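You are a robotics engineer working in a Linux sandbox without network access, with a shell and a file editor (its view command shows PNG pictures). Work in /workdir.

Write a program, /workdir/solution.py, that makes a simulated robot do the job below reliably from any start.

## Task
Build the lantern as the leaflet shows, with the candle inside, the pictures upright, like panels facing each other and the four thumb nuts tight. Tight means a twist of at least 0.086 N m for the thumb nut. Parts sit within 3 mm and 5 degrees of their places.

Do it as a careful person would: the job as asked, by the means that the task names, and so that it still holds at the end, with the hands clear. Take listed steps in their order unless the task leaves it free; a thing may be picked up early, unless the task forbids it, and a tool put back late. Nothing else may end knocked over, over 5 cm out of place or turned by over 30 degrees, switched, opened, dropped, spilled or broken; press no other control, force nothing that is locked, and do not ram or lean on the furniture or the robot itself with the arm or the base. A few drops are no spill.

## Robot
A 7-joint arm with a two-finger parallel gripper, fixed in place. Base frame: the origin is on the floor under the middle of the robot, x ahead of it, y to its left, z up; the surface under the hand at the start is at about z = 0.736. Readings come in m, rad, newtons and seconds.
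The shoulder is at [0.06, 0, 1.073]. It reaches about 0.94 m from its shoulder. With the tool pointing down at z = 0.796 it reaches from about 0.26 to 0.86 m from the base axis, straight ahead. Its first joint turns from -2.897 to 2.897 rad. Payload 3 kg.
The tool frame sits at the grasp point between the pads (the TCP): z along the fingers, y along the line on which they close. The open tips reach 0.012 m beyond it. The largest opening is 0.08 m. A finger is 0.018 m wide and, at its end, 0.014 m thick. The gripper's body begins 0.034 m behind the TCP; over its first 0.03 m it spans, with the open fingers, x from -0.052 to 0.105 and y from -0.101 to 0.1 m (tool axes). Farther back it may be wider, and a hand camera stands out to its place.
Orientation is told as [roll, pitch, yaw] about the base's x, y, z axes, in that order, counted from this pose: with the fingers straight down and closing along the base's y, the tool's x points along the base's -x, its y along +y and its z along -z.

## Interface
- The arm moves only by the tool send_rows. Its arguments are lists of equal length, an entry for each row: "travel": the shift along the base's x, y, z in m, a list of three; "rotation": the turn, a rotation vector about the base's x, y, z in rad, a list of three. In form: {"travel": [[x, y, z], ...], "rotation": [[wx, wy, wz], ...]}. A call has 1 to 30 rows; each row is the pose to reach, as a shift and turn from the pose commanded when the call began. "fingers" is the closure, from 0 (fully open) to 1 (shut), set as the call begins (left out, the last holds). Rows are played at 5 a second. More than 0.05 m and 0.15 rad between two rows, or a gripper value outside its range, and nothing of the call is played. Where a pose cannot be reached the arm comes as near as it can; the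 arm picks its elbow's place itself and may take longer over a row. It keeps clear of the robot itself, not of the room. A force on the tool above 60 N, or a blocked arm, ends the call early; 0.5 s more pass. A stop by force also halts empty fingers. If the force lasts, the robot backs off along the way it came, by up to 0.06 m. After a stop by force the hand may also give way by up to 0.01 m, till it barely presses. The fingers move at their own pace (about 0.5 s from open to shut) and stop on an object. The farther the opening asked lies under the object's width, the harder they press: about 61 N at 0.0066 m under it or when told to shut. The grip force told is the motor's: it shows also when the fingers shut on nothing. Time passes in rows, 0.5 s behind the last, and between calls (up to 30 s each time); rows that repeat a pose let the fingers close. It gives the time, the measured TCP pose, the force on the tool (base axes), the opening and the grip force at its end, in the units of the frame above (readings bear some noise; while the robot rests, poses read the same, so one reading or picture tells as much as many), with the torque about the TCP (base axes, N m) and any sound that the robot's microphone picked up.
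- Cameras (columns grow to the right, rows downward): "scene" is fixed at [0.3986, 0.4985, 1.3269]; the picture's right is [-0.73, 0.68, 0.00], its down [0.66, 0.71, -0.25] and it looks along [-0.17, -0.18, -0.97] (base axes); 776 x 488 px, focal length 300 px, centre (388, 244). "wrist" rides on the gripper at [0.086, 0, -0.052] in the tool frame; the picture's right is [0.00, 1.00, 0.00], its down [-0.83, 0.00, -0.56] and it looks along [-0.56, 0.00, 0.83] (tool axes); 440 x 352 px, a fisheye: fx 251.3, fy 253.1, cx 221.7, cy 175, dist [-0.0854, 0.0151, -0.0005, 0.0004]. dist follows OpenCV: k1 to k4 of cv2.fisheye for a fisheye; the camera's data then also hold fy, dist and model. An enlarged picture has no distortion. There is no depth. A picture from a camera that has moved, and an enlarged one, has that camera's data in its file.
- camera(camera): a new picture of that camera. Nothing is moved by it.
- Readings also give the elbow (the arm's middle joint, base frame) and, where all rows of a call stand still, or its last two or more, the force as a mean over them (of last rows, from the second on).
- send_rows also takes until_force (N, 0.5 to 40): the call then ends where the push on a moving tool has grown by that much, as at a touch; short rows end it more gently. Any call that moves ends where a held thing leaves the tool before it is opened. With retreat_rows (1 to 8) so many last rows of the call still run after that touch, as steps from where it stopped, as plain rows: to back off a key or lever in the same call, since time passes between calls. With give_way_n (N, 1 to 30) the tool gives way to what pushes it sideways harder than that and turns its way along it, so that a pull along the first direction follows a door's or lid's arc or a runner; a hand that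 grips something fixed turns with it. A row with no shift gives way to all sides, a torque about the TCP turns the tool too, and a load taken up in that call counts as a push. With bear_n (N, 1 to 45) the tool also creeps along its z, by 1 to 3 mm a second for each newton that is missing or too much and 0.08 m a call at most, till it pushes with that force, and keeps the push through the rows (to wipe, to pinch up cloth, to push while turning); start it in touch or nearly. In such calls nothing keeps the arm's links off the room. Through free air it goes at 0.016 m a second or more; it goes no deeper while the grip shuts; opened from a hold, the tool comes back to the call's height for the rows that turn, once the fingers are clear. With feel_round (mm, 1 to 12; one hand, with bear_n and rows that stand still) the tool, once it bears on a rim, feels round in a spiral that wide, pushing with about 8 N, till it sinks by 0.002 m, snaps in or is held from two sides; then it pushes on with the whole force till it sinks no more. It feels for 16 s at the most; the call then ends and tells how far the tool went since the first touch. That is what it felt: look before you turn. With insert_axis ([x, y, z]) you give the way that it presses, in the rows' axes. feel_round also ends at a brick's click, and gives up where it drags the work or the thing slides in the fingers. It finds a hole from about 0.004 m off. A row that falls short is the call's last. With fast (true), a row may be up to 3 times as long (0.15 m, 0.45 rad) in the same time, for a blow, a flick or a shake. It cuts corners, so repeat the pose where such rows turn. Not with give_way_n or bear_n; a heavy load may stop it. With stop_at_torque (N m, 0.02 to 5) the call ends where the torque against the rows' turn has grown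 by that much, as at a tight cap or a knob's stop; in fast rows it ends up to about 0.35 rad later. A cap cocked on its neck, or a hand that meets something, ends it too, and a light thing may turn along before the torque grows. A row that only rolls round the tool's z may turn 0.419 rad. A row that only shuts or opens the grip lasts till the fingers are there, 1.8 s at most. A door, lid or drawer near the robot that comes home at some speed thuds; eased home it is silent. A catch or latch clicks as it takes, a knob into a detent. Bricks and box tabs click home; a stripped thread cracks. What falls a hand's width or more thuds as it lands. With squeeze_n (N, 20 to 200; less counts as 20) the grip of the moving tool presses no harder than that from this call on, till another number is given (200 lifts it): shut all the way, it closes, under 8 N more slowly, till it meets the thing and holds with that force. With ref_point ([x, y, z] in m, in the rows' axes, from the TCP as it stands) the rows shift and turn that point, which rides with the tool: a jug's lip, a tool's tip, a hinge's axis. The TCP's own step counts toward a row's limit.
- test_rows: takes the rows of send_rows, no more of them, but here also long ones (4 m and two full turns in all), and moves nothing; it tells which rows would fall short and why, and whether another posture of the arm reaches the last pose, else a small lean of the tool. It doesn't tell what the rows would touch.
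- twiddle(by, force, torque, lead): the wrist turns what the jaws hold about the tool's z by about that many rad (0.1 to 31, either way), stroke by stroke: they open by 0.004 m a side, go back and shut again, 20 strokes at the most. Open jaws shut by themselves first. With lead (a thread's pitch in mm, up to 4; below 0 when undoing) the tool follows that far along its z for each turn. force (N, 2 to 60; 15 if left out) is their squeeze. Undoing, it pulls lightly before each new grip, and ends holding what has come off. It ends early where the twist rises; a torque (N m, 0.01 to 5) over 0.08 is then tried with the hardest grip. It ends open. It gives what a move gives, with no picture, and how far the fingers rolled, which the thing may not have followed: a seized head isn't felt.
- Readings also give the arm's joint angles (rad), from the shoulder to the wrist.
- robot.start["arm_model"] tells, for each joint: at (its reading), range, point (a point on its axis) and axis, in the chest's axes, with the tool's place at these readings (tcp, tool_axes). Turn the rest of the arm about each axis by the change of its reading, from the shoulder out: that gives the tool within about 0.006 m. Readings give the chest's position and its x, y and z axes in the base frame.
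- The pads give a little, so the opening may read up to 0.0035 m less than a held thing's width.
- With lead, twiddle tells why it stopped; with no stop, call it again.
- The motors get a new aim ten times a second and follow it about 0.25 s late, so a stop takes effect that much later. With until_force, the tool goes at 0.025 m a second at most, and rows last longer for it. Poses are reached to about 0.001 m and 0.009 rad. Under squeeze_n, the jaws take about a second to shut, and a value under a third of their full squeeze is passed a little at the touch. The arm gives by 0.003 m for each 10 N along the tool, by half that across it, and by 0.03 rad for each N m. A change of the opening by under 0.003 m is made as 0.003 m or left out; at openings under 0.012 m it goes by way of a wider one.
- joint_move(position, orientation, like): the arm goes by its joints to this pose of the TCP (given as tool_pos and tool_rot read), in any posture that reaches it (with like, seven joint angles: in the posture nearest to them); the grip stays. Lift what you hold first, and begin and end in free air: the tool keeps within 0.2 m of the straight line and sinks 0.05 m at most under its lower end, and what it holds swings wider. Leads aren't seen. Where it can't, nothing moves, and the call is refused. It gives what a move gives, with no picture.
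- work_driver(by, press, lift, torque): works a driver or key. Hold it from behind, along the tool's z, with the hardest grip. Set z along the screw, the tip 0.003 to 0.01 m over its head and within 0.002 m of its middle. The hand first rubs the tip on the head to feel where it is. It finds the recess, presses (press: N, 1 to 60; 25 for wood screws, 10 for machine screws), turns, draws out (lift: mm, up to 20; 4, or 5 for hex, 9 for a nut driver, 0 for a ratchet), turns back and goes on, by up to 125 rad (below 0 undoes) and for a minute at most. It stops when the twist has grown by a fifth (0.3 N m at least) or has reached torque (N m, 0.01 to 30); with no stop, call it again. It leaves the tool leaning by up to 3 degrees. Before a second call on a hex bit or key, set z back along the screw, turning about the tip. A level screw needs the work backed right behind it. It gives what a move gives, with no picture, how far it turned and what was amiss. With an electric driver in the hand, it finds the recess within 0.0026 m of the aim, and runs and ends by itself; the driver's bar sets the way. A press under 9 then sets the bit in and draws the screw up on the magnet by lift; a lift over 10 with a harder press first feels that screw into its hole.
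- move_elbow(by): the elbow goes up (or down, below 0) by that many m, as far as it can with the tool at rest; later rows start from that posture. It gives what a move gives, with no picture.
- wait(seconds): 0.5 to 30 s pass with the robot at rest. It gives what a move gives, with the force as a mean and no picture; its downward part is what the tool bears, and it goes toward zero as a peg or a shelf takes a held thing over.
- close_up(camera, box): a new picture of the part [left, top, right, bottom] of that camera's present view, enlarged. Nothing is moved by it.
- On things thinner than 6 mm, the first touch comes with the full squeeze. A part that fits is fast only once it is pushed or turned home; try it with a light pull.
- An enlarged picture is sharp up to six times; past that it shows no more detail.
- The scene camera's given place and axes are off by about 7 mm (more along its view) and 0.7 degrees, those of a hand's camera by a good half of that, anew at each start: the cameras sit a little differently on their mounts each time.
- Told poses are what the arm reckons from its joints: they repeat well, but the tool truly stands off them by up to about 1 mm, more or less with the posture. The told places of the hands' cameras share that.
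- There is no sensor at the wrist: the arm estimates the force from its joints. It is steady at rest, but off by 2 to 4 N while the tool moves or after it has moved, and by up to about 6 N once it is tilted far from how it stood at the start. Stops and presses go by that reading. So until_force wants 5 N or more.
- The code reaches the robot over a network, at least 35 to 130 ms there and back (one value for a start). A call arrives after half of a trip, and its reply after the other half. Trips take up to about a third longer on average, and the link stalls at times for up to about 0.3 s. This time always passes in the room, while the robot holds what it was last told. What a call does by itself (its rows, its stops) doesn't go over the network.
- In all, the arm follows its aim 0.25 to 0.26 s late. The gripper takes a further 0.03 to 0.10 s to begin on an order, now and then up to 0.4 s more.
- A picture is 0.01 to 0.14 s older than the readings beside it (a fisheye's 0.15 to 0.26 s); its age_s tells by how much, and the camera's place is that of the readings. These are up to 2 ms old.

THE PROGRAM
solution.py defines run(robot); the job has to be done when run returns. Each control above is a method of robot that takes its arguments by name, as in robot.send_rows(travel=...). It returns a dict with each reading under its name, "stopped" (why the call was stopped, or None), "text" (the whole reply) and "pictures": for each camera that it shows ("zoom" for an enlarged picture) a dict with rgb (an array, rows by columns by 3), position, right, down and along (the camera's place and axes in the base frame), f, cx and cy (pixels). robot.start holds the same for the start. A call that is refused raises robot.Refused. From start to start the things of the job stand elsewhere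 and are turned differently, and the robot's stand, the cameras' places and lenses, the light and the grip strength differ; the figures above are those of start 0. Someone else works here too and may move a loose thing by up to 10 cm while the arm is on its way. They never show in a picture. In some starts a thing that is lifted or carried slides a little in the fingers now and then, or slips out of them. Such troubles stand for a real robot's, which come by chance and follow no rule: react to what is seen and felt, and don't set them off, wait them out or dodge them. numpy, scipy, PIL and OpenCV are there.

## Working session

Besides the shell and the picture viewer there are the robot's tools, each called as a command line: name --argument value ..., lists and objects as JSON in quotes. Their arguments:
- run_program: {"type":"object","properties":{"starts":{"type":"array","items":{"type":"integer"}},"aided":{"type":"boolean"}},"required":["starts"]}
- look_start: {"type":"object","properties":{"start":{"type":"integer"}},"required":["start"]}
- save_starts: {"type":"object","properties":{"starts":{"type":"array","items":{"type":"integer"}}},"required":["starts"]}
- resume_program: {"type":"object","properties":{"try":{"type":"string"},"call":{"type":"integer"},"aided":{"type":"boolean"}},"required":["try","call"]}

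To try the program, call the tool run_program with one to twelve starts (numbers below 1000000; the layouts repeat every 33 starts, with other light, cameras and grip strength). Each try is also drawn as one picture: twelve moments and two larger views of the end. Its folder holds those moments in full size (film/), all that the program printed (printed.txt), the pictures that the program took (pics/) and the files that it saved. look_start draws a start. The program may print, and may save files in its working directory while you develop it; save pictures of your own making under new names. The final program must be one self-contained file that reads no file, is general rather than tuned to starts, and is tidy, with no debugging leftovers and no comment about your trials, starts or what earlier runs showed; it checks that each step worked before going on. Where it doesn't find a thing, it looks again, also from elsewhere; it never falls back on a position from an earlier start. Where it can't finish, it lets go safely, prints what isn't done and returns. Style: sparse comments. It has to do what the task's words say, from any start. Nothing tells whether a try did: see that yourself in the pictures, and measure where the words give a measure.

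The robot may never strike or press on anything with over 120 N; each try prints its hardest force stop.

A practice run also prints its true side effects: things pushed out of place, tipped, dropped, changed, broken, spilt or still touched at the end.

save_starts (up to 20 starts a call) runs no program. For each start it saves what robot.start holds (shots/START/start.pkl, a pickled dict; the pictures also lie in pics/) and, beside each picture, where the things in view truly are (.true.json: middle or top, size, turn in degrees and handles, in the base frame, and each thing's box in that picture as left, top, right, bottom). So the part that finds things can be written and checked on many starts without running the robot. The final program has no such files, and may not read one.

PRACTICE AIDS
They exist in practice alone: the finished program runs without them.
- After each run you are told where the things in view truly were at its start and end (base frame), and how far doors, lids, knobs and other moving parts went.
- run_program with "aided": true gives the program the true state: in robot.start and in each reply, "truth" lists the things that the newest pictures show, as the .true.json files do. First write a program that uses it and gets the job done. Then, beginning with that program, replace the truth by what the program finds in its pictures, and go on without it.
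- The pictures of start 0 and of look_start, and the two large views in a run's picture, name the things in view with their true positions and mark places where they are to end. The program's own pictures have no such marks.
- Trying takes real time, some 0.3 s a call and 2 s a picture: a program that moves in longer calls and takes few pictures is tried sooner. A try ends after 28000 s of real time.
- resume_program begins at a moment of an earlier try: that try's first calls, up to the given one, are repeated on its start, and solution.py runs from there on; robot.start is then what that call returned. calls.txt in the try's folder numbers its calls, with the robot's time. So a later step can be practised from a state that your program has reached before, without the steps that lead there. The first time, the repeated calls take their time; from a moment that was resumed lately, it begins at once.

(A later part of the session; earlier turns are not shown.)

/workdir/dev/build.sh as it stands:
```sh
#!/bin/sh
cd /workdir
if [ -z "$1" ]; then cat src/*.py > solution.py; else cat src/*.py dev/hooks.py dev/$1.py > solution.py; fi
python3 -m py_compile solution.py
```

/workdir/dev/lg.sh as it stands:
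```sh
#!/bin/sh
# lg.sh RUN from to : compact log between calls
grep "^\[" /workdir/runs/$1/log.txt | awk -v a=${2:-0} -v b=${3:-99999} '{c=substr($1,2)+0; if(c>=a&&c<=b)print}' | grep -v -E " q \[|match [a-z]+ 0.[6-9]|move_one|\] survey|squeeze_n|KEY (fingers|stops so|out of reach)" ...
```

View /workdir/v/a.png

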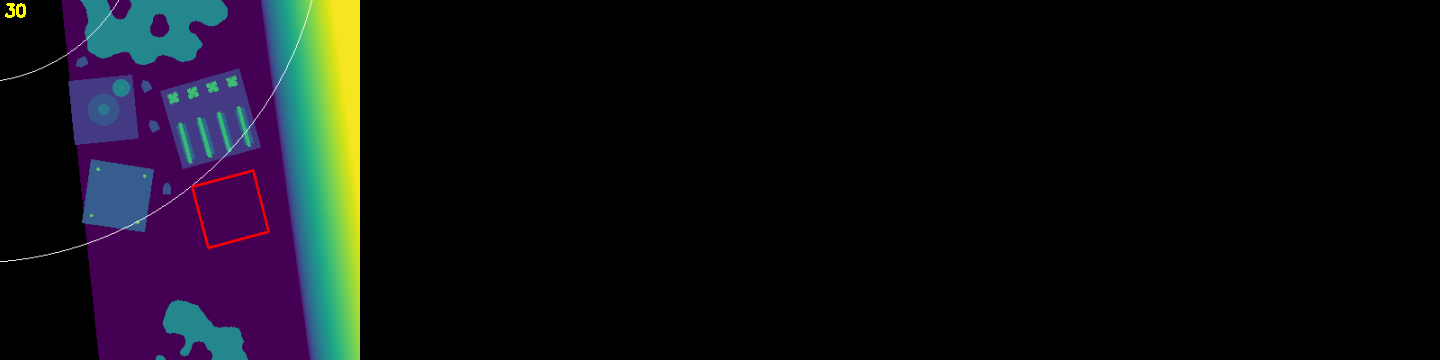

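```bash
cd /workdir/dev; L=""; for k in 1 2 3; do for n in 0 1 2 3 4 5 6 7 8 9 10 11 12 13 14 15 16 17 18 19 20 21 22 23 25 26 27 28 29 30 31 32; do L="$L $n:$k"; done; done; OMP_NUM_THREADS=1 timeout 3000 python3 t11.py $L > /tmp/dry2.txt 2>&1; grep -c . /tmp/dry2.txt; grep -E "TROU|STUCK|SWEEP|Err" /tmp/dry2.txt
```

```text
Still running in the background as job /tmp/bash_jobs.1000/a676d0fc31a5 (pid 13086).
```

```bash
cat /tmp/bash_jobs.1000/a676d0fc31a5/stdout
```

```text
96
25:1 23 moves 23 early baca tight 4 TROUBLE0 no way to tak;
5:2 20 moves 21 early can3 tight 4 TROUBLE0 no way to tak;
12:2 27 moves 25 early n0n1bacaca tight 5 TROUBLE0 no way to tak;
1:3 25 moves 23 early n3bacaca tight 6 TROUBLE0 no way to tak;
```

```bash
cd /workdir; dev/build.sh e0
```

```text
(no output)
```

run_program --starts '[1124,1130,1134,1135,1136,1143,1146,1149,1151,1152,1153]' --aided true

```text
start 1124: the program ran to its end; ended at 1837 s after 871 calls; force stops 0; side effects: none; picture: runs/049_start1124/film.png
truly, at the start (base frame, m): lantern base middle [0.52, 0.481, 0.823], turned 6.0 degrees; battery candle middle [0.431, 0.352, 0.775], turned -47.0 degrees; lantern roof middle [0.304, 0.405, 0.765], turned 11.0 degrees; grooved post middle [0.261, 0.52, 0.813], turned 3.0 degrees; red lantern panel middle [0.364, 0.524, 0.81], turned 3.0 degrees; grooved post middle [0.259, 0.565, 0.813], turned 3.0 degrees; cream lantern panel middle [0.362, 0.569, 0.81], turned 3.0 degrees; grooved post middle [0.257, 0.61, 0.813], turned 3.0 degrees; red lantern panel middle [0.36, 0.614, 0.81], turned 3.0 degrees; grooved post middle [0.255, 0.655, 0.813], turned 3.0 degrees; cream lantern panel middle [0.358, 0.658, 0.81], turned 3.0 degrees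; thumb nut middle [0.524, 0.365, 0.751], turned 68.0 degrees; thumb nut middle [0.66, 0.477, 0.751], turned -52.0 degrees; thumb nut middle [0.602, 0.615, 0.751], turned -125.0 degrees; thumb nut middle [0.497, 0.645, 0.751], turned -3.0 degrees
truly, at the end (base frame, m): lantern base middle [0.62, 0.432, 0.823], turned 33.0 degrees; lantern roof middle [0.621, 0.432, 0.91], turned 33.0 degrees; grooved post middle [0.636, 0.503, 0.825], turned 122.0 degrees; grooved post middle [0.693, 0.417, 0.825], turned 33.0 degrees; cream lantern panel middle [0.592, 0.476, 0.826], turned -147.0 degrees; grooved post middle [0.548, 0.447, 0.825], turned 35.0 degrees; red lantern panel middle [0.577, 0.404, 0.826], turned 123.0 degrees; grooved post middle [0.605, 0.36, 0.825], turned 31.0 degrees; thumb nut middle [0.548, 0.447, 0.907], turned 150.0 degrees; thumb nut middle [0.692, 0.416, 0.907], turned 115.0 degrees; thumb nut middle [0.605, 0.36, 0.907], turned 16.0 degrees; thumb nut middle [0.635, 0.504, 0.907], turned -149.0 degrees; tea towel middle [0.855, 0.535, 0.762], its own corners [[0.849, 0.625, 0.745], [0.94, 0.592, 0.743], [0.906, 0.596, 0.777], [0.793, 0.463, 0.744]], 25% lying open
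The lantern is built and its four nuts are tight.

start 1130: the program ran to its end; ended at 1780 s after 787 calls; force stops 0; side effects: none; picture: runs/049_start1130/film.png
truly, at the start (base frame, m): lantern base middle [0.568, 0.453, 0.812], turned 141.0 degrees; battery candle middle [0.627, 0.305, 0.764], turned -117.0 degrees; lantern roof middle [0.31, 0.414, 0.754], turned 153.0 degrees; grooved post middle [0.323, 0.581, 0.802], turned -32.0 degrees; red lantern panel middle [0.409, 0.524, 0.799], turned -32.0 degrees; grooved post middle [0.347, 0.619, 0.802], turned -32.0 degrees; cream lantern panel middle [0.433, 0.562, 0.799], turned -32.0 degrees; grooved post middle [0.371, 0.657, 0.802], turned -32.0 degrees; red lantern panel middle [0.457, 0.601, 0.799], turned -32.0 degrees; grooved post middle [0.395, 0.695, 0.802], turned -32.0 degrees; cream lantern panel middle [0.481, 0.639, 0.799], turned -32.0 degrees; thumb nut middle [0.676, 0.541, 0.74], turned -94.0 degrees; thumb nut middle [0.458, 0.331, 0.74], turned 74.0 degrees; thumb nut middle [0.542, 0.249, 0.74], turned 48.0 degrees; thumb nut middle [0.485, 0.27, 0.74], turned -145.0 degrees; clay teapot middle [0.149, 0.493, 0.754], turned -31.0 degrees
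truly, at the end (base frame, m): lantern base middle [0.597, 0.36, 0.812], turned 178.0 degrees; lantern roof middle [0.597, 0.361, 0.899], turned 177.0 degrees; grooved post middle [0.651, 0.41, 0.814], turned 90.0 degrees; red lantern panel middle [0.599, 0.412, 0.815], turned 178.0 degrees; grooved post middle [0.646, 0.306, 0.814], turned 86.0 degrees; cream lantern panel middle [0.546, 0.362, 0.815], turned -93.0 degrees; grooved post middle [0.547, 0.414, 0.814], turned 88.0 degrees; red lantern panel middle [0.595, 0.309, 0.815], turned -3.0 degrees; grooved post middle [0.543, 0.311, 0.814], turned 177.0 degrees; thumb nut middle [0.651, 0.41, 0.896], turned 18.0 degrees; thumb nut middle [0.543, 0.311, 0.896], turned 69.0 degrees; thumb nut middle [0.547, 0.415, 0.896], turned 25.0 degrees; thumb nut middle [0.647, 0.306, 0.896], turned 33.0 degrees; tea towel middle [0.831, 0.249, 0.751], its own corners [[0.876, 0.327, 0.734], [0.932, 0.249, 0.732], [0.907, 0.271, 0.766], [0.739, 0.224, 0.733]], 25% lying open
The lantern is built and its four nuts are tight.

start 1134: the program ran to its end; ended at 1986 s after 985 calls; force stops 0; side effects: none; picture: runs/049_start1134/film.png
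truly, at the start (base frame, m): lantern base middle [0.644, 0.466, 0.831], turned -8.0 degrees; battery candle middle [0.771, 0.441, 0.783], turned 145.0 degrees; lantern roof middle [0.417, 0.37, 0.772], turned -95.0 degrees; grooved post middle [0.389, 0.504, 0.82], turned -4.0 degrees; red lantern panel middle [0.491, 0.495, 0.818], turned -4.0 degrees; grooved post middle [0.392, 0.549, 0.82], turned -4.0 degrees; cream lantern panel middle [0.494, 0.54, 0.818], turned -4.0 degrees; grooved post middle [0.395, 0.594, 0.82], turned -4.0 degrees; red lantern panel middle [0.498, 0.585, 0.818], turned -4.0 degrees; grooved post middle [0.398, 0.639, 0.82], turned -4.0 degrees; cream lantern panel middle [0.501, 0.63, 0.818], turned -4.0 degrees; thumb nut middle [0.564, 0.364, 0.759], turned 41.0 degrees; thumb nut middle [0.687, 0.587, 0.759], turned -65.0 degrees; thumb nut middle [0.757, 0.254, 0.759], turned -179.0 degrees; thumb nut middle [0.62, 0.291, 0.759], turned 78.0 degrees; small pitcher middle [0.297, 0.445, 0.778], turned -8.0 degrees
truly, at the end (base frame, m): lantern base middle [0.668, 0.336, 0.831], turned 36.0 degrees; lantern roof middle [0.669, 0.336, 0.917], turned 35.0 degrees; grooved post middle [0.68, 0.408, 0.832], turned -146.0 degrees; grooved post middle [0.656, 0.264, 0.832], turned -144.0 degrees; red lantern panel middle [0.639, 0.379, 0.834], turned 36.0 degrees; grooved post middle [0.596, 0.348, 0.832], turned 126.0 degrees; cream lantern panel middle [0.626, 0.306, 0.834], turned -55.0 degrees; thumb nut middle [0.68, 0.409, 0.915], turned -130.0 degrees; thumb nut middle [0.596, 0.348, 0.915], turned -176.0 degrees; thumb nut middle [0.656, 0.264, 0.915], turned 176.0 degrees; thumb nut middle [0.741, 0.324, 0.915], turned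 60.0 degrees; parts rack middle [0.461, 0.567, 0.766], turned -4.0 degrees; small pitcher middle [0.297, 0.445, 0.778], turned -8.0 degrees
The lantern is built and its four nuts are tight.

start 1135: the program ran to its end; ended at 1826 s after 820 calls; force stops 1, the hardest at 60 N; side effects: none; picture: runs/049_start1135/film.png
truly, at the start (base frame, m): lantern base middle [0.619, 0.612, 0.83], turned 172.0 degrees; battery candle middle [0.647, 0.459, 0.782], turned -62.0 degrees; lantern roof middle [0.353, 0.452, 0.771], turned -9.0 degrees; grooved post middle [0.307, 0.575, 0.819], turned 15.0 degrees; red lantern panel middle [0.407, 0.6, 0.817], turned 15.0 degrees; grooved post middle [0.295, 0.619, 0.819], turned 15.0 degrees; cream lantern panel middle [0.395, 0.644, 0.817], turned 15.0 degrees; grooved post middle [0.283, 0.662, 0.819], turned 15.0 degrees; red lantern panel middle [0.383, 0.687, 0.817], turned 15.0 degrees; grooved post middle [0.272, 0.706, 0.819], turned 15.0 degrees; cream lantern panel middle [0.372, 0.731, 0.817], turned 15.0 degrees; thumb nut middle [0.491, 0.485, 0.758], turned -172.0 degrees; thumb nut middle [0.478, 0.531, 0.758], turned 48.0 degrees; thumb nut middle [0.534, 0.439, 0.758], turned 29.0 degrees; thumb nut middle [0.578, 0.472, 0.758], turned 30.0 degrees; clay teapot middle [0.174, 0.412, 0.772], turned 5.0 degrees
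truly, at the end (base frame, m): lantern base middle [0.537, 0.495, 0.83], turned 173.0 degrees; lantern roof middle [0.537, 0.495, 0.916], turned -7.0 degrees; grooved post middle [0.491, 0.552, 0.831], turned 83.0 degrees; cream lantern panel middle [0.485, 0.501, 0.833], turned 83.0 degrees; grooved post middle [0.582, 0.437, 0.831], turned 83.0 degrees; red lantern panel middle [0.531, 0.443, 0.833], turned -7.0 degrees; grooved post middle [0.479, 0.45, 0.831], turned 84.0 degrees; thumb nut middle [0.594, 0.54, 0.914], turned -145.0 degrees; thumb nut middle [0.491, 0.553, 0.914], turned 99.0 degrees; thumb nut middle [0.582, 0.437, 0.914], turned 22.0 degrees; thumb nut middle [0.479, 0.449, 0.914], turned -122.0 degrees; parts rack middle [0.355, 0.659, 0.765], turned 15.0 degrees; small pitcher middle [0.197, 0.5, 0.776], turned 5.0 degrees; clay teapot middle [0.174, 0.412, 0.772], turned 5.0 degrees; tea strainer middle [0.193, 0.584, 0.763], turned 5.0 degrees
The lantern is built and its four nuts are tight.

start 1136: the program ran to its end; ended at 1882 s after 874 calls; force stops 0; side effects: none; picture: runs/049_start1136/film.png
truly, at the start (base frame, m): lantern base middle [0.573, 0.616, 0.82], turned 2.0 degrees; battery candle middle [0.491, 0.475, 0.772], turned 97.0 degrees; lantern roof middle [0.372, 0.389, 0.762], turned -2.0 degrees; grooved post middle [0.31, 0.543, 0.81], turned 3.0 degrees; red lantern panel middle [0.413, 0.547, 0.807], turned 3.0 degrees; grooved post middle [0.307, 0.588, 0.81], turned 3.0 degrees; cream lantern panel middle [0.41, 0.592, 0.807], turned 3.0 degrees; grooved post middle [0.305, 0.633, 0.81], turned 3.0 degrees; red lantern panel middle [0.408, 0.637, 0.807], turned 3.0 degrees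; grooved post middle [0.302, 0.678, 0.81], turned 3.0 degrees; cream lantern panel middle [0.405, 0.682, 0.807], turned 3.0 degrees; thumb nut middle [0.561, 0.439, 0.748], turned -36.0 degrees; thumb nut middle [0.556, 0.384, 0.748], turned 1.0 degrees; thumb nut middle [0.577, 0.329, 0.748], turned -107.0 degrees; thumb nut middle [0.71, 0.508, 0.748], turned -84.0 degrees; clay teapot middle [0.166, 0.375, 0.762], turned -1.0 degrees
truly, at the end (base frame, m): lantern base middle [0.357, 0.401, 0.82], turned 2.0 degrees; lantern roof middle [0.357, 0.401, 0.907], turned -88.0 degrees; grooved post middle [0.407, 0.456, 0.822], turned 2.0 degrees; cream lantern panel middle [0.355, 0.453, 0.823], turned -178.0 degrees; grooved post middle [0.303, 0.451, 0.822], turned 4.0 degrees; grooved post middle [0.307, 0.348, 0.822], turned 2.0 degrees; thumb nut middle [0.303, 0.451, 0.904], turned -13.0 degrees; thumb nut middle [0.407, 0.455, 0.904], turned 12.0 degrees; thumb nut middle [0.411, 0.352, 0.904], turned 41.0 degrees; thumb nut middle [0.307, 0.347, 0.904], turned 32.0 degrees; small pitcher middle [0.199, 0.459, 0.767], turned -1.0 degrees; tea strainer middle [0.205, 0.544, 0.753], turned -1.0 degrees; clay teapot middle [0.166, 0.375, 0.762], turned -1.0 degrees; tea caddy middle [0.125, 0.546, 0.767], turned -1.0 degrees; clay lid middle [0.123, 0.461, 0.752], turned -1.0 degrees; parts rack middle [0.374, 0.614, 0.756], turned 3.0 degrees
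The lantern is built and its four nuts are tight.

start 1143: the program ran to its end; ended at 1379 s after 743 calls; force stops 0; side effects: none; picture: runs/049_start1143/film.png
truly, at the start (base frame, m): lantern base middle [0.574, -0.431, 0.812], turned -86.0 degrees; battery candle middle [0.438, -0.598, 0.764], turned 24.0 degrees; lantern roof middle [0.389, -0.272, 0.754], turned -80.0 degrees; grooved post middle [0.508, -0.187, 0.802], turned -78.0 degrees; red lantern panel middle [0.529, -0.288, 0.799], turned -78.0 degrees; grooved post middle [0.552, -0.177, 0.802], turned -78.0 degrees; cream lantern panel middle [0.573, -0.278, 0.799], turned -78.0 degrees; grooved post middle [0.596, -0.167, 0.802], turned -78.0 degrees; red lantern panel middle [0.617, -0.268, 0.799], turned -78.0 degrees; grooved post middle [0.64, -0.158, 0.802], turned -78.0 degrees; cream lantern panel middle [0.661, -0.259, 0.799], turned -78.0 degrees; thumb nut middle [0.319, -0.181, 0.74], turned 17.0 degrees; thumb nut middle [0.531, -0.583, 0.74], turned 166.0 degrees; thumb nut middle [0.588, -0.575, 0.74], turned 77.0 degrees; thumb nut middle [0.69, -0.543, 0.74], turned -79.0 degrees; clay teapot middle [0.345, -0.098, 0.754], turned -80.0 degrees
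truly, at the end (base frame, m): lantern base middle [0.414, -0.461, 0.812], turned -81.0 degrees; battery candle middle [0.414, -0.461, 0.784], turned 33.0 degrees; lantern roof middle [0.389, -0.272, 0.754], turned -80.0 degrees; grooved post middle [0.473, -0.505, 0.814], turned 9.0 degrees; red lantern panel middle [0.464, -0.454, 0.815], turned 99.0 degrees; grooved post middle [0.371, -0.521, 0.814], turned 9.0 degrees; cream lantern panel middle [0.573, -0.278, 0.799], turned -78.0 degrees; grooved post middle [0.456, -0.402, 0.814], turned 8.0 degrees; grooved post middle [0.354, -0.419, 0.814], turned 10.0 degrees; cream lantern panel middle [0.661, -0.259, 0.799], turned -78.0 degrees; thumb nut middle [0.319, -0.181, 0.74], turned 17.0 degrees; thumb nut middle [0.696, -0.418, 0.74], turned 119.0 degrees; thumb nut middle [0.69, -0.543, 0.74], turned -79.0 degrees; tea towel middle [0.606, -0.773, 0.75], its own corners [[0.694, -0.756, 0.734], [0.672, -0.85, 0.732], [0.673, -0.816, 0.765], [0.527, -0.72, 0.732]], 25% lying open
Not done: panels, roof, nuts (there is no way to take a panel).

start 1146: the program ran to its end; ended at 1866 s after 897 calls; force stops 0; side effects: none; picture: runs/049_start1146/film.png
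truly, at the start (base frame, m): lantern base middle [0.632, 0.457, 0.827], turned 166.0 degrees; battery candle middle [0.663, 0.328, 0.779], turned 62.0 degrees; lantern roof middle [0.409, 0.375, 0.768], turned -13.0 degrees; grooved post middle [0.354, 0.503, 0.816], turned -9.0 degrees; red lantern panel middle [0.456, 0.486, 0.814], turned -9.0 degrees; grooved post middle [0.361, 0.548, 0.816], turned -9.0 degrees; cream lantern panel middle [0.463, 0.53, 0.814], turned -9.0 degrees; grooved post middle [0.368, 0.592, 0.816], turned -9.0 degrees; red lantern panel middle [0.469, 0.575, 0.814], turned -9.0 degrees; grooved post middle [0.375, 0.636, 0.816], turned -9.0 degrees; cream lantern panel middle [0.476, 0.619, 0.814], turned -9.0 degrees; thumb nut middle [0.537, 0.325, 0.755], turned 6.0 degrees; thumb nut middle [0.68, 0.256, 0.755], turned -168.0 degrees; thumb nut middle [0.603, 0.311, 0.755], turned -117.0 degrees; tea caddy middle [0.196, 0.529, 0.774], turned -7.0 degrees; tea set case middle [0.023, 0.515, 0.759], turned -7.0 degrees
truly, at the end (base frame, m): lantern base middle [0.636, 0.391, 0.827], turned 153.0 degrees; lantern roof middle [0.635, 0.392, 0.913], turned -27.0 degrees; grooved post middle [0.658, 0.321, 0.828], turned 63.0 degrees; red lantern panel middle [0.612, 0.345, 0.83], turned -27.0 degrees; grooved post middle [0.565, 0.369, 0.828], turned 63.0 degrees; thumb nut middle [0.613, 0.461, 0.911], turned 38.0 degrees; thumb nut middle [0.658, 0.321, 0.911], turned -10.0 degrees; thumb nut middle [0.566, 0.368, 0.911], turned -63.0 degrees; thumb nut middle [0.705, 0.414, 0.911], turned 22.0 degrees; tea towel middle [0.943, 0.407, 0.765], its own corners [[0.952, 0.496, 0.749], [1.036, 0.447, 0.747], [1.003, 0.458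, 0.78], [0.868, 0.346, 0.747]], 25% lying open
The lantern is built and its four nuts are tight.

start 1149: the program ran to its end; ended at 1820 s after 828 calls; force stops 0; side effects: none; picture: runs/049_start1149/film.png
truly, at the start (base frame, m): lantern base middle [0.577, 0.315, 0.82], turned -49.0 degrees; battery candle middle [0.624, 0.177, 0.772], turned 82.0 degrees; lantern roof middle [0.358, 0.376, 0.761], turned -46.0 degrees; grooved post middle [0.399, 0.499, 0.809], turned -43.0 degrees; red lantern panel middle [0.473, 0.427, 0.807], turned -43.0 degrees; grooved post middle [0.43, 0.531, 0.809], turned -43.0 degrees; cream lantern panel middle [0.504, 0.459, 0.807], turned -43.0 degrees; grooved post middle [0.461, 0.564, 0.809], turned -43.0 degrees; red lantern panel middle [0.535, 0.492, 0.807], turned -43.0 degrees; grooved post middle [0.492, 0.597, 0.809], turned -43.0 degrees; cream lantern panel middle [0.566, 0.525, 0.807], turned -43.0 degrees; thumb nut middle [0.447, 0.236, 0.748], turned 107.0 degrees; thumb nut middle [0.762, 0.291, 0.748], turned -172.0 degrees; thumb nut middle [0.664, 0.232, 0.748], turned -8.0 degrees; thumb nut middle [0.552, 0.172, 0.748], turned 21.0 degrees
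truly, at the end (base frame, m): lantern base middle [0.576, 0.314, 0.82], turned -48.0 degrees; lantern roof middle [0.576, 0.314, 0.906], turned -48.0 degrees; grooved post middle [0.579, 0.387, 0.821], turned 42.0 degrees; cream lantern panel middle [0.541, 0.353, 0.823], turned 42.0 degrees; grooved post middle [0.502, 0.318, 0.821], turned 132.0 degrees; thumb nut middle [0.572, 0.24, 0.904], turned -173.0 degrees; thumb nut middle [0.579, 0.387, 0.904], turned 178.0 degrees; thumb nut middle [0.649, 0.31, 0.904], turned 174.0 degrees; thumb nut middle [0.502, 0.317, 0.904], turned 151.0 degrees; leaflet middle [0.748, 0.57, 0.872], turned -54.0 degrees; parts rack middle [0.495, 0.5, 0.755], turned -43.0 degrees; tea strainer middle [0.371, 0.583, 0.753], turned -48.0 degrees; small pitcher middle [0.306, 0.528, 0.766], turned -48.0 degrees
The lantern is built and its four nuts are tight.

start 1151: the program ran to its end; ended at 1783 s after 813 calls; force stops 0; side effects: none; picture: runs/049_start1151/film.png
truly, at the start (base frame, m): lantern base middle [0.623, 0.511, 0.825], turned -2.0 degrees; battery candle middle [0.751, 0.444, 0.777], turned 12.0 degrees; lantern roof middle [0.41, 0.413, 0.767], turned -16.0 degrees; grooved post middle [0.372, 0.554, 0.815], turned -5.0 degrees; red lantern panel middle [0.474, 0.543, 0.812], turned -5.0 degrees; grooved post middle [0.376, 0.599, 0.815], turned -5.0 degrees; cream lantern panel middle [0.478, 0.588, 0.812], turned -5.0 degrees; grooved post middle [0.38, 0.644, 0.815], turned -5.0 degrees; red lantern panel middle [0.483, 0.633, 0.812], turned -5.0 degrees; grooved post middle [0.384, 0.689, 0.815], turned -5.0 degrees; cream lantern panel middle [0.487, 0.677, 0.812],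 turned -5.0 degrees; thumb nut middle [0.522, 0.304, 0.753], turned -60.0 degrees; thumb nut middle [0.643, 0.37, 0.753], turned 39.0 degrees; thumb nut middle [0.561, 0.347, 0.753], turned 2.0 degrees; thumb nut middle [0.564, 0.41, 0.753], turned 64.0 degrees
truly, at the end (base frame, m): lantern base middle [0.612, 0.397, 0.825], turned 1.0 degrees; lantern roof middle [0.612, 0.397, 0.912], turned 1.0 degrees; grooved post middle [0.665, 0.346, 0.827], turned 91.0 degrees; grooved post middle [0.559, 0.448, 0.827], turned 92.0 degrees; red lantern panel middle [0.612, 0.346, 0.828], turned 1.0 degrees; grooved post middle [0.561, 0.345, 0.827], turned 90.0 degrees; cream lantern panel middle [0.56, 0.396, 0.828], turned 91.0 degrees; thumb nut middle [0.561, 0.345, 0.909], turned 117.0 degrees; thumb nut middle [0.665, 0.346, 0.909], turned 100.0 degrees; thumb nut middle [0.559, 0.449, 0.909], turned 79.0 degrees; thumb nut middle [0.663, 0.45, 0.909], turned -162.0 degrees; small pitcher middle [0.283, 0.475, 0.772], turned -3.0 degrees; parts rack middle [0.446, 0.616, 0.761], turned -5.0 degrees; clay teapot middle [0.247, 0.392, 0.767], turned -3.0 degrees
The lantern is built and its four nuts are tight.

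start 1152: the program ran to its end; ended at 3027 s after 1273 calls; force stops 0; side effects: lantern candle on the floor; picture: runs/049_start1152/film.png
truly, at the start (base frame, m): lantern base middle [0.631, -0.662, 0.827], turned -75.0 degrees; battery candle middle [0.386, -0.644, 0.779], turned 57.0 degrees; lantern roof middle [0.349, -0.44, 0.768], turned -84.0 degrees; grooved post middle [0.504, -0.415, 0.816], turned -74.0 degrees; red lantern panel middle [0.531, -0.515, 0.814], turned -74.0 degrees; grooved post middle [0.548, -0.403, 0.816], turned -74.0 degrees; cream lantern panel middle [0.574, -0.502, 0.814], turned -74.0 degrees; grooved post middle [0.591, -0.391, 0.816], turned -74.0 degrees; red lantern panel middle [0.617, -0.49, 0.814], turned -74.0 degrees; grooved post middle [0.634, -0.378, 0.816], turned -74.0 degrees; cream lantern panel middle [0.66, -0.478, 0.814], turned -74.0 degrees; thumb nut middle [0.382, -0.697, 0.755], turned -174.0 degrees; thumb nut middle [0.443, -0.387, 0.755], turned 113.0 degrees; thumb nut middle [0.468, -0.727, 0.755], turned 33.0 degrees; thumb nut middle [0.471, -0.682, 0.755], turned 86.0 degrees; clay teapot middle [0.348, -0.289, 0.769], turned -84.0 degrees
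truly, at the end (base frame, m): lantern base middle [0.631, -0.662, 0.827], turned -75.0 degrees; lantern roof middle [0.349, -0.44, 0.768], turned -84.0 degrees; grooved post middle [0.504, -0.415, 0.816], turned -74.0 degrees; red lantern panel middle [0.531, -0.515, 0.814], turned -74.0 degrees; grooved post middle [0.548, -0.403, 0.816], turned -74.0 degrees; cream lantern panel middle [0.574, -0.502, 0.814], turned -74.0 degrees; grooved post middle [0.591, -0.391, 0.816], turned -74.0 degrees; red lantern panel middle [0.617, -0.49, 0.814], turned -74.0 degrees; grooved post middle [0.634, -0.378, 0.816], turned -74.0 degrees; cream lantern panel middle [0.66, -0.478, 0.814], turned -74.0 degrees; thumb nut middle [0.382, -0.697, 0.755], turned -174.0 degrees; thumb nut middle [0.443, -0.387, 0.755], turned 113.0 degrees; thumb nut middle [0.466, -0.545, 0.755], turned -4.0 degrees; thumb nut middle [0.475, -0.683, 0.755], turned -7.0 degrees; parts rack middle [0.588, -0.462, 0.762], turned -74.0 degrees; clay teapot middle [0.348, -0.289, 0.769], turned -84.0 degrees
Not done: base, candle, nuts, posts, panels, roof (a candle was not found).

start 1153: the program ran to its end; ended at 1963 s after 951 calls; force stops 0; side effects: none; picture: runs/049_start1153/film.png
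truly, at the start (base frame, m): lantern base middle [0.514, 0.653, 0.828], turned -6.0 degrees; battery candle middle [0.508, 0.432, 0.78], turned 151.0 degrees; lantern roof middle [0.302, 0.425, 0.77], turned -7.0 degrees; grooved post middle [0.232, 0.553, 0.818], turned 0.0 degrees; red lantern panel middle [0.335, 0.551, 0.815], turned 0.0 degrees; grooved post middle [0.232, 0.598, 0.818], turned 0.0 degrees; cream lantern panel middle [0.335, 0.596, 0.815], turned 0.0 degrees; grooved post middle [0.232, 0.643, 0.818], turned 0.0 degrees; red lantern panel middle [0.335, 0.641, 0.815], turned 0.0 degrees; grooved post middle [0.232, 0.688, 0.818], turned 0.0 degrees; cream lantern panel middle [0.335, 0.686, 0.815], turned 0.0 degrees; thumb nut middle [0.435, 0.517, 0.756], turned 142.0 degrees; thumb nut middle [0.611, 0.525, 0.756], turned 67.0 degrees; thumb nut middle [0.528, 0.534, 0.756], turned 61.0 degrees; thumb nut middle [0.628, 0.483, 0.756], turned 159.0 degrees; tasting cup middle [-0.028, 0.381, 0.766], turned 2.0 degrees
truly, at the end (base frame, m): lantern base middle [0.484, 0.539, 0.828], turned -6.0 degrees; lantern roof middle [0.484, 0.54, 0.915], turned -6.0 degrees; grooved post middle [0.531, 0.482, 0.83], turned 83.0 degrees; red lantern panel middle [0.479, 0.488, 0.831], turned -6.0 degrees; grooved post middle [0.427, 0.493, 0.83], turned 85.0 degrees; thumb nut middle [0.437, 0.596, 0.912], turned -148.0 degrees; thumb nut middle [0.531, 0.483, 0.912], turned -160.0 degrees; thumb nut middle [0.541, 0.586, 0.912], turned -122.0 degrees; thumb nut middle [0.427, 0.493, 0.912], turned 50.0 degrees; parts rack middle [0.3, 0.62, 0.764], turned 0.0 degrees; small pitcher middle [0.162, 0.482, 0.775], turned 2.0 degrees; tea strainer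 middle [0.162, 0.567, 0.761], turned 2.0 degrees; leaflet middle [0.441, 0.852, 0.88], turned -1.0 degrees; clay teapot middle [0.134, 0.396, 0.77], turned 2.0 degrees
The lantern is built and its four nuts are tight.
```

```bash
cd /workdir; grep -E "TROUBLE|BUG|left the tool|leant|heard|force on" runs/049_*/log.txt | sed 's/runs.049_start//; s/.log.txt//; s/the commanded pose.*//' | cut -c1-170; for d in runs/049_*; do echo $d $(grep WRENCH $d/log.txt | sed 's/.*nut\/roof//; s/q7.*//' | tr '\n' ' '); done; cat dev/drops.py | head -5; cd dev; timeout 300 python3 drops.py 049
```

```text
1124:[668 1892s] TROUBLE take the nut is not where it was
1134:[97 278s]     send_rows {} stop: stopped in row 11: the held thing left the tool; 
1134:[97 278s] TROUBLE set_down the arm was stopped on its way
1134:[141 339s]     send_rows {} stop: stopped in row 8: the held thing left the tool; 
1134:[141 339s] TROUBLE set_down the arm was stopped on its way
1134:[536 900s]     send_rows {} stop: stopped in row 9: the held thing left the tool; 
1134:[536 900s]     KEY heard thud
1134:[536 900s] TROUBLE set_down the arm was stopped on its way
1134:[597 988s]     send_rows {} stop: stopped in row 4: the held thing left the tool; 
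1134:[597 988s] TROUBLE screw_on the arm was stopped on its way
1135:[99 306s]     send_rows {'until_force': 15} stop: stopped in row 3: the force on the tool passed its F [-1.7, -1.6, -0.9] T [0.04, -0.22, 0.1] w 0.0169 
1136:[651 1892s] TROUBLE screw_on there is no way to take a nut
1143:[335 611s]     send_rows {} stop: stopped in row 14: the held thing left the tool; 
1143:[335 611s]     KEY heard thud
1143:[335 611s] TROUBLE install the arm was stopped on its way
1143:[549 895s] TROUBLE install there is no way to take a panel
1143:[585 940s] TROUBLE install there is no way to take a panel
1143:[621 985s] TROUBLE install there is no way to take a panel
1143:[657 1031s] TROUBLE install there is no way to take a panel
1143:[740 1146s] TROUBLE install there is no way to take a panel
1146:[108 283s]     send_rows {} stop: stopped in row 4: the held thing left the tool; 
1146:[108 283s] TROUBLE install the arm was stopped on its way
1146:[637 1606s]     KEY the wrist leant on something, up to 21 N 
1149:[80 238s] TROUBLE take the nut is not where it was
1149:[346 652s]     send_rows {} stop: stopped in row 4: the held thing left the tool; 
1149:[346 652s] TROUBLE install the arm was stopped on its way
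1152:[60 222s]     KEY heard thud
1152:[91 263s]     send_rows {} stop: stopped in row 6: the held thing left the tool; 
1152:[91 263s] TROUBLE make_room the arm was stopped on its way
1152:[309 593s] TROUBLE find a candle was not found
1152:[550 965s] TROUBLE find a candle was not found
1152:[786 1323s] TROUBLE find a candle was not found
1152:[1038 1740s] TROUBLE find a candle was not found
1152:[1270 2112s] TROUBLE find a candle was not found
1153:[244 476s]     send_rows {} stop: stopped in row 4: the held thing left the tool; 
1153:[244 476s] TROUBLE install the arm was stopped on its way
1153:[283 521s]     send_rows {} stop: stopped in row 4: the held thing left the tool; 
1153:[283 521s] TROUBLE install the arm was stopped on its way
1153:[359 632s]     send_rows {} stop: stopped in row 4: the held thing left the tool; 
1153:[359 632s] TROUBLE install the arm was stopped on its way
runs/049_start1124 [ 9. -1.] [4. 0.] [11. -1.] [10. 0.]
runs/049_start1130 [6. 0.] [1. 0.] [6. 0.] [ 7. -1.]
runs/049_start1134 [4. 0.] [1. 0.] [5. 0.] [0. 0.]
runs/049_start1135 [10. 0.] [3. 0.] [1. 0.] [9. 0.]
runs/049_start1136 [9. 0.] [17. -1.] [12. 0.] [10. 0.]
runs/049_start1143
runs/049_start1146 [1. 0.] [ 0. -22.] [16. -7.] [15. -6.]
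runs/049_start1149 [0. 0.] [8. 0.] [2. 0.] [12. 0.]
runs/049_start1151 [10. -2.] [ 2. -1.] [ 9. -8.] [ 8. -2.]
runs/049_start1152
runs/049_start1153 [ 7. -1.] [8. 0.] [10. 0.] [ 3. -1.]
import pickle,sys,glob,re,numpy as np
for r in sys.argv[1:]:
  for d in sorted(glob.glob(f'runs/{r}_start*')):
    L=pickle.load(open(d+'/log.pkl','rb')); T=dict(L.get('truths',[]))
    for c,t in L.get('texts',[]):
```

```bash
cd /workdir; timeout 300 python3 dev/drops.py 049 | cut -c1-220; dev/lg.sh 049_start1152 42 95; echo; dev/lg.sh 049_start1143 312 340; echo; dev/lg.sh 049_start1135 85 104; echo; dev/lg.sh 049_start1146 622 645
```

```text
049_start1134 97 lantern base [0.636, 0.46, 0.843] tool moved [0.005, -0.06, 0.004] False -> [([0.636, 0.417, 0.831], [0.14, 0.14, 0.162])]
049_start1134 141 lantern base [0.628, 0.407, 0.845] tool moved [0.058, -0.057, 0.011] False -> [([0.654, 0.389, 0.831], [0.14, 0.14, 0.162])]
049_start1134 536 thumb nut [0.529, 0.322, 0.789] tool moved [0.006, 0.004, 0.153] True -> [([0.537, 0.406, 0.759], [0.018, 0.018, 0.024])]
049_start1134 597 thumb nut [0.705, 0.296, 0.915] tool moved [0.001, 0.002, 0.033] False -> []
049_start1143 335 red lantern panel [0.617, -0.268, 0.799] tool moved [-0.166, -0.131, 0.17] True -> [([0.486, -0.418, 0.773], [0.09, 0.003, 0.12])]
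049_start1146 108 battery candle [0.749, 0.271, 0.779] tool moved [0.001, 0.001, 0.103] False -> []
049_start1149 346 cream lantern panel [0.504, 0.459, 0.807] tool moved [-0.001, 0.0, 0.089] False -> [([0.506, 0.462, 0.807], [0.09, 0.003, 0.12])]
049_start1152 60 battery candle [0.221, -0.434, 0.777] tool moved [0.0, -0.0, 0.0] True -> [([0.258, -0.397, 0.025], [0.038, 0.038, 0.066])]
049_start1152 91 thumb nut [0.471, -0.682, 0.755] tool moved [-0.0, 0.0, 0.03] False -> [([0.475, -0.683, 0.755], [0.018, 0.018, 0.024])]
049_start1153 244 grooved post [0.232, 0.643, 0.818] tool moved [0.001, -0.0, 0.107] False -> []
049_start1153 283 grooved post [0.232, 0.643, 0.818] tool moved [0.0, -0.0, 0.097] False -> []
049_start1153 359 grooved post [0.232, 0.687, 0.818] tool moved [0.0, -0.0, 0.117] False -> []
[45] move_elbow {'by': 0.2} stop:  F [0.4 0.3 0.5] w 0.0518 
[46] fit#1 take CANDLE 0.83 [1.0 0.9 0] [0 0 0]
[50] LOWER short -0.3 at 0.2 [-0.4 0.2 3.0]
[54] fit#2 sense_grip CANDLE 0.80 [0.4 0.3 -1.0] [0 0 -0]
[54] fit#4 sense_grip CANDLE 0.81 [0 0 -0.1] [0 0 0]
[54] GRIP candle mid [0.5 0 5.2] true-est [0.2 0.8 1.8]
[54] set_down
[56] fit#5 sense_grip CANDLE 0.84 [0 -0.1 -0.1] [0 0 0]
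[56] fit#7 sense_grip CANDLE 0.84 [0 0 0] [0 0 -0]
[56] GRIP candle mid [0.6 -0.1 5.1] true-est [0.2 1.1 1.2]
[59] LOWER short -0.3 at -0.6 [0.4 -2.1 0.3]
[60] KEY heard thud
[61] plan nut None
[61] plan nut None
[61] plan nut None
[61] plan nut tilt 0.57/0.57 clear 0.004/0.006
[61] take nut
[64] fit#8 take NUT 0.68 [1.0 0.2 0] [0 0 32.7]
[68] LOWER short -0.5 at -0.4 [0.1 0.1 -0.1]
[72] fit#9 sense_grip NUT 0.72 [0.2 0.8 -0.7] [0 0 -0]
[72] fit#11 sense_grip NUT 0.76 [0 0 0] [0 0 0]
[72] GRIP nut mid [4.1 0.2 6.0] true-est [0.4 -0.3 0.6]
[72] set_down
[74] fit#12 sense_grip NUT 0.77 [0.2 0 -0.7] [0 0 0]
[74] fit#14 sense_grip NUT 0.80 [0 0 0] [0 0 -0]
[74] GRIP nut mid [4.3 0.2 5.4] true-est [-0.1 0.5 0.7]
[79] LOWER short 1.6 at 1.4 [0.4 -3.0 1.6]
[81] plan nut None
[81] plan nut None
[81] plan nut tilt 0.19/0.19 clear 0.034/0.022
[81] take nut
[84] fit#15 take NUT 0.78 [1.0 -0.1 0] [0 0 -5.6]
[88] LOWER short -0.2 at -0.5 [0.3 -0.7 0]
[91] send_rows {} stop: stopped in row 6: the held thing left the tool; the commanded pose is now the measured one F [-0.7 -1.5 -1.1] w 0 
[91] TROUBLE make_room the arm was stopped on its way
[91] recover
[94] look_again

[313] ALIGNED tool-axes [0.4 0 -0] [0.8 -1.9 -3.5]
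[315] LOWER short -0.1 at 0.1 [-0.2 -0.5 0]
[317] LOWER short 0.1 at 0.5 [0.8 1.3 1.6]
[320] fit#70 install PANEL 0.95 [0.2 -0.6 0] [0 0 9.2]
[320] install
[320] plan panel tilt 0.03/0.00 clear 0.004/0.022
[320] take panel
[323] move_elbow {'by': 0.2} stop:  F [0.3 0.8 -1.0] w 0.017 
[326] fit#71 take PANEL 0.81 [0.4 -0.1 0] [0.5 -2.2 2.9]
[332] LOWER short 0 at 0.3 [0.4 1.8 0.1]
[335] send_rows {} stop: stopped in row 14: the held thing left the tool; the commanded pose is now the measured one F [0.4 -0.4 0.3] w 0 
[335] KEY heard thud
[335] TROUBLE install the arm was stopped on its way
[335] recover
[338] look_again

[87] fit#15 take NUT 0.77 [0.6 0.5 0] [0 0 0.9]
[91] LOWER short -0.6 at -0.3 [-1.2 -1.7 0.7]
[95] fit#16 sense_grip NUT 0.83 [1.0 0.6 -0.8] [0 0 0]
[95] fit#18 sense_grip NUT 0.83 [0 0 0] [0 0 0]
[95] GRIP nut mid [2.0 0 5.9] true-est [-0.5 -0.1 0.6]
[95] set_down
[97] fit#19 sense_grip NUT 0.82 [0 0 0.1] [0 0 0]
[97] fit#21 sense_grip NUT 0.83 [-0.1 0 0] [0 0 0]
[97] GRIP nut mid [2.0 0.1 6.0] true-est [-0.2 0.4 0.1]
[99] send_rows {'until_force': 15} stop: stopped in row 3: the force on the tool passed its F [-1.7 -1.6 -0.9] w 0.0169 
[102] LOWER short 1.7 at 2.0 [-1.7 -1.4 -1.0]
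[104] plan nut None
[104] plan nut tilt 0.00/0.00 clear 0.008/0.008
[104] take nut

[623] fit#131 centre_on NUT 0.78 [-0.7 -0.8 -3.0] [0 0 -0]
[625] ALIGNED tool-axes [-0.2 0 0.4] [-0.9 2.5 -0.2]
[625] GAP 0.5
[626] twiddle {'by': 8.411 'force': 20 'torque': 0.08 'lead': 1.0} stop:  rose to the torque asked for F [-0.4 -0.4 -0.2] w 0.0279 
[628] fit#132 centre_on NUT 0.75 [-0.1 -0.7 -3.5] [0 0 -0]
[630] ALIGNED tool-axes [-0.5 0 -0.3] [2.1 0.7 0]
[630] GAP -0.0
[631] screw_on
[631] plan nut None
[631] plan nut None
[631] plan nut tilt 0.38/0.38 clear 0.008/0.022
[631] take nut
[634] fit#133 take NUT 0.76 [-0.2 -0.4 0] [0 0 19.7]
[637] KEY the wrist leant on something up to 21 N 
[640] LOWER short 0.1 at -0.4 [-0.4 -0.8 0.6]
[644] fit#134 sense_grip NUT 0.61 [0 1.0 0.3] [0 0 0]
[644] fit#136 sense_grip NUT 0.75 [-0.3 0 0.2] [0 0 0]
[644] GRIP nut mid [4.2 0 6.6] true-est [-0.4 0.1 0.1]
[644] plan nut None
[644] plan nut tilt 0.38/0.38 clear 0.008/0.022
[644] set_down
```

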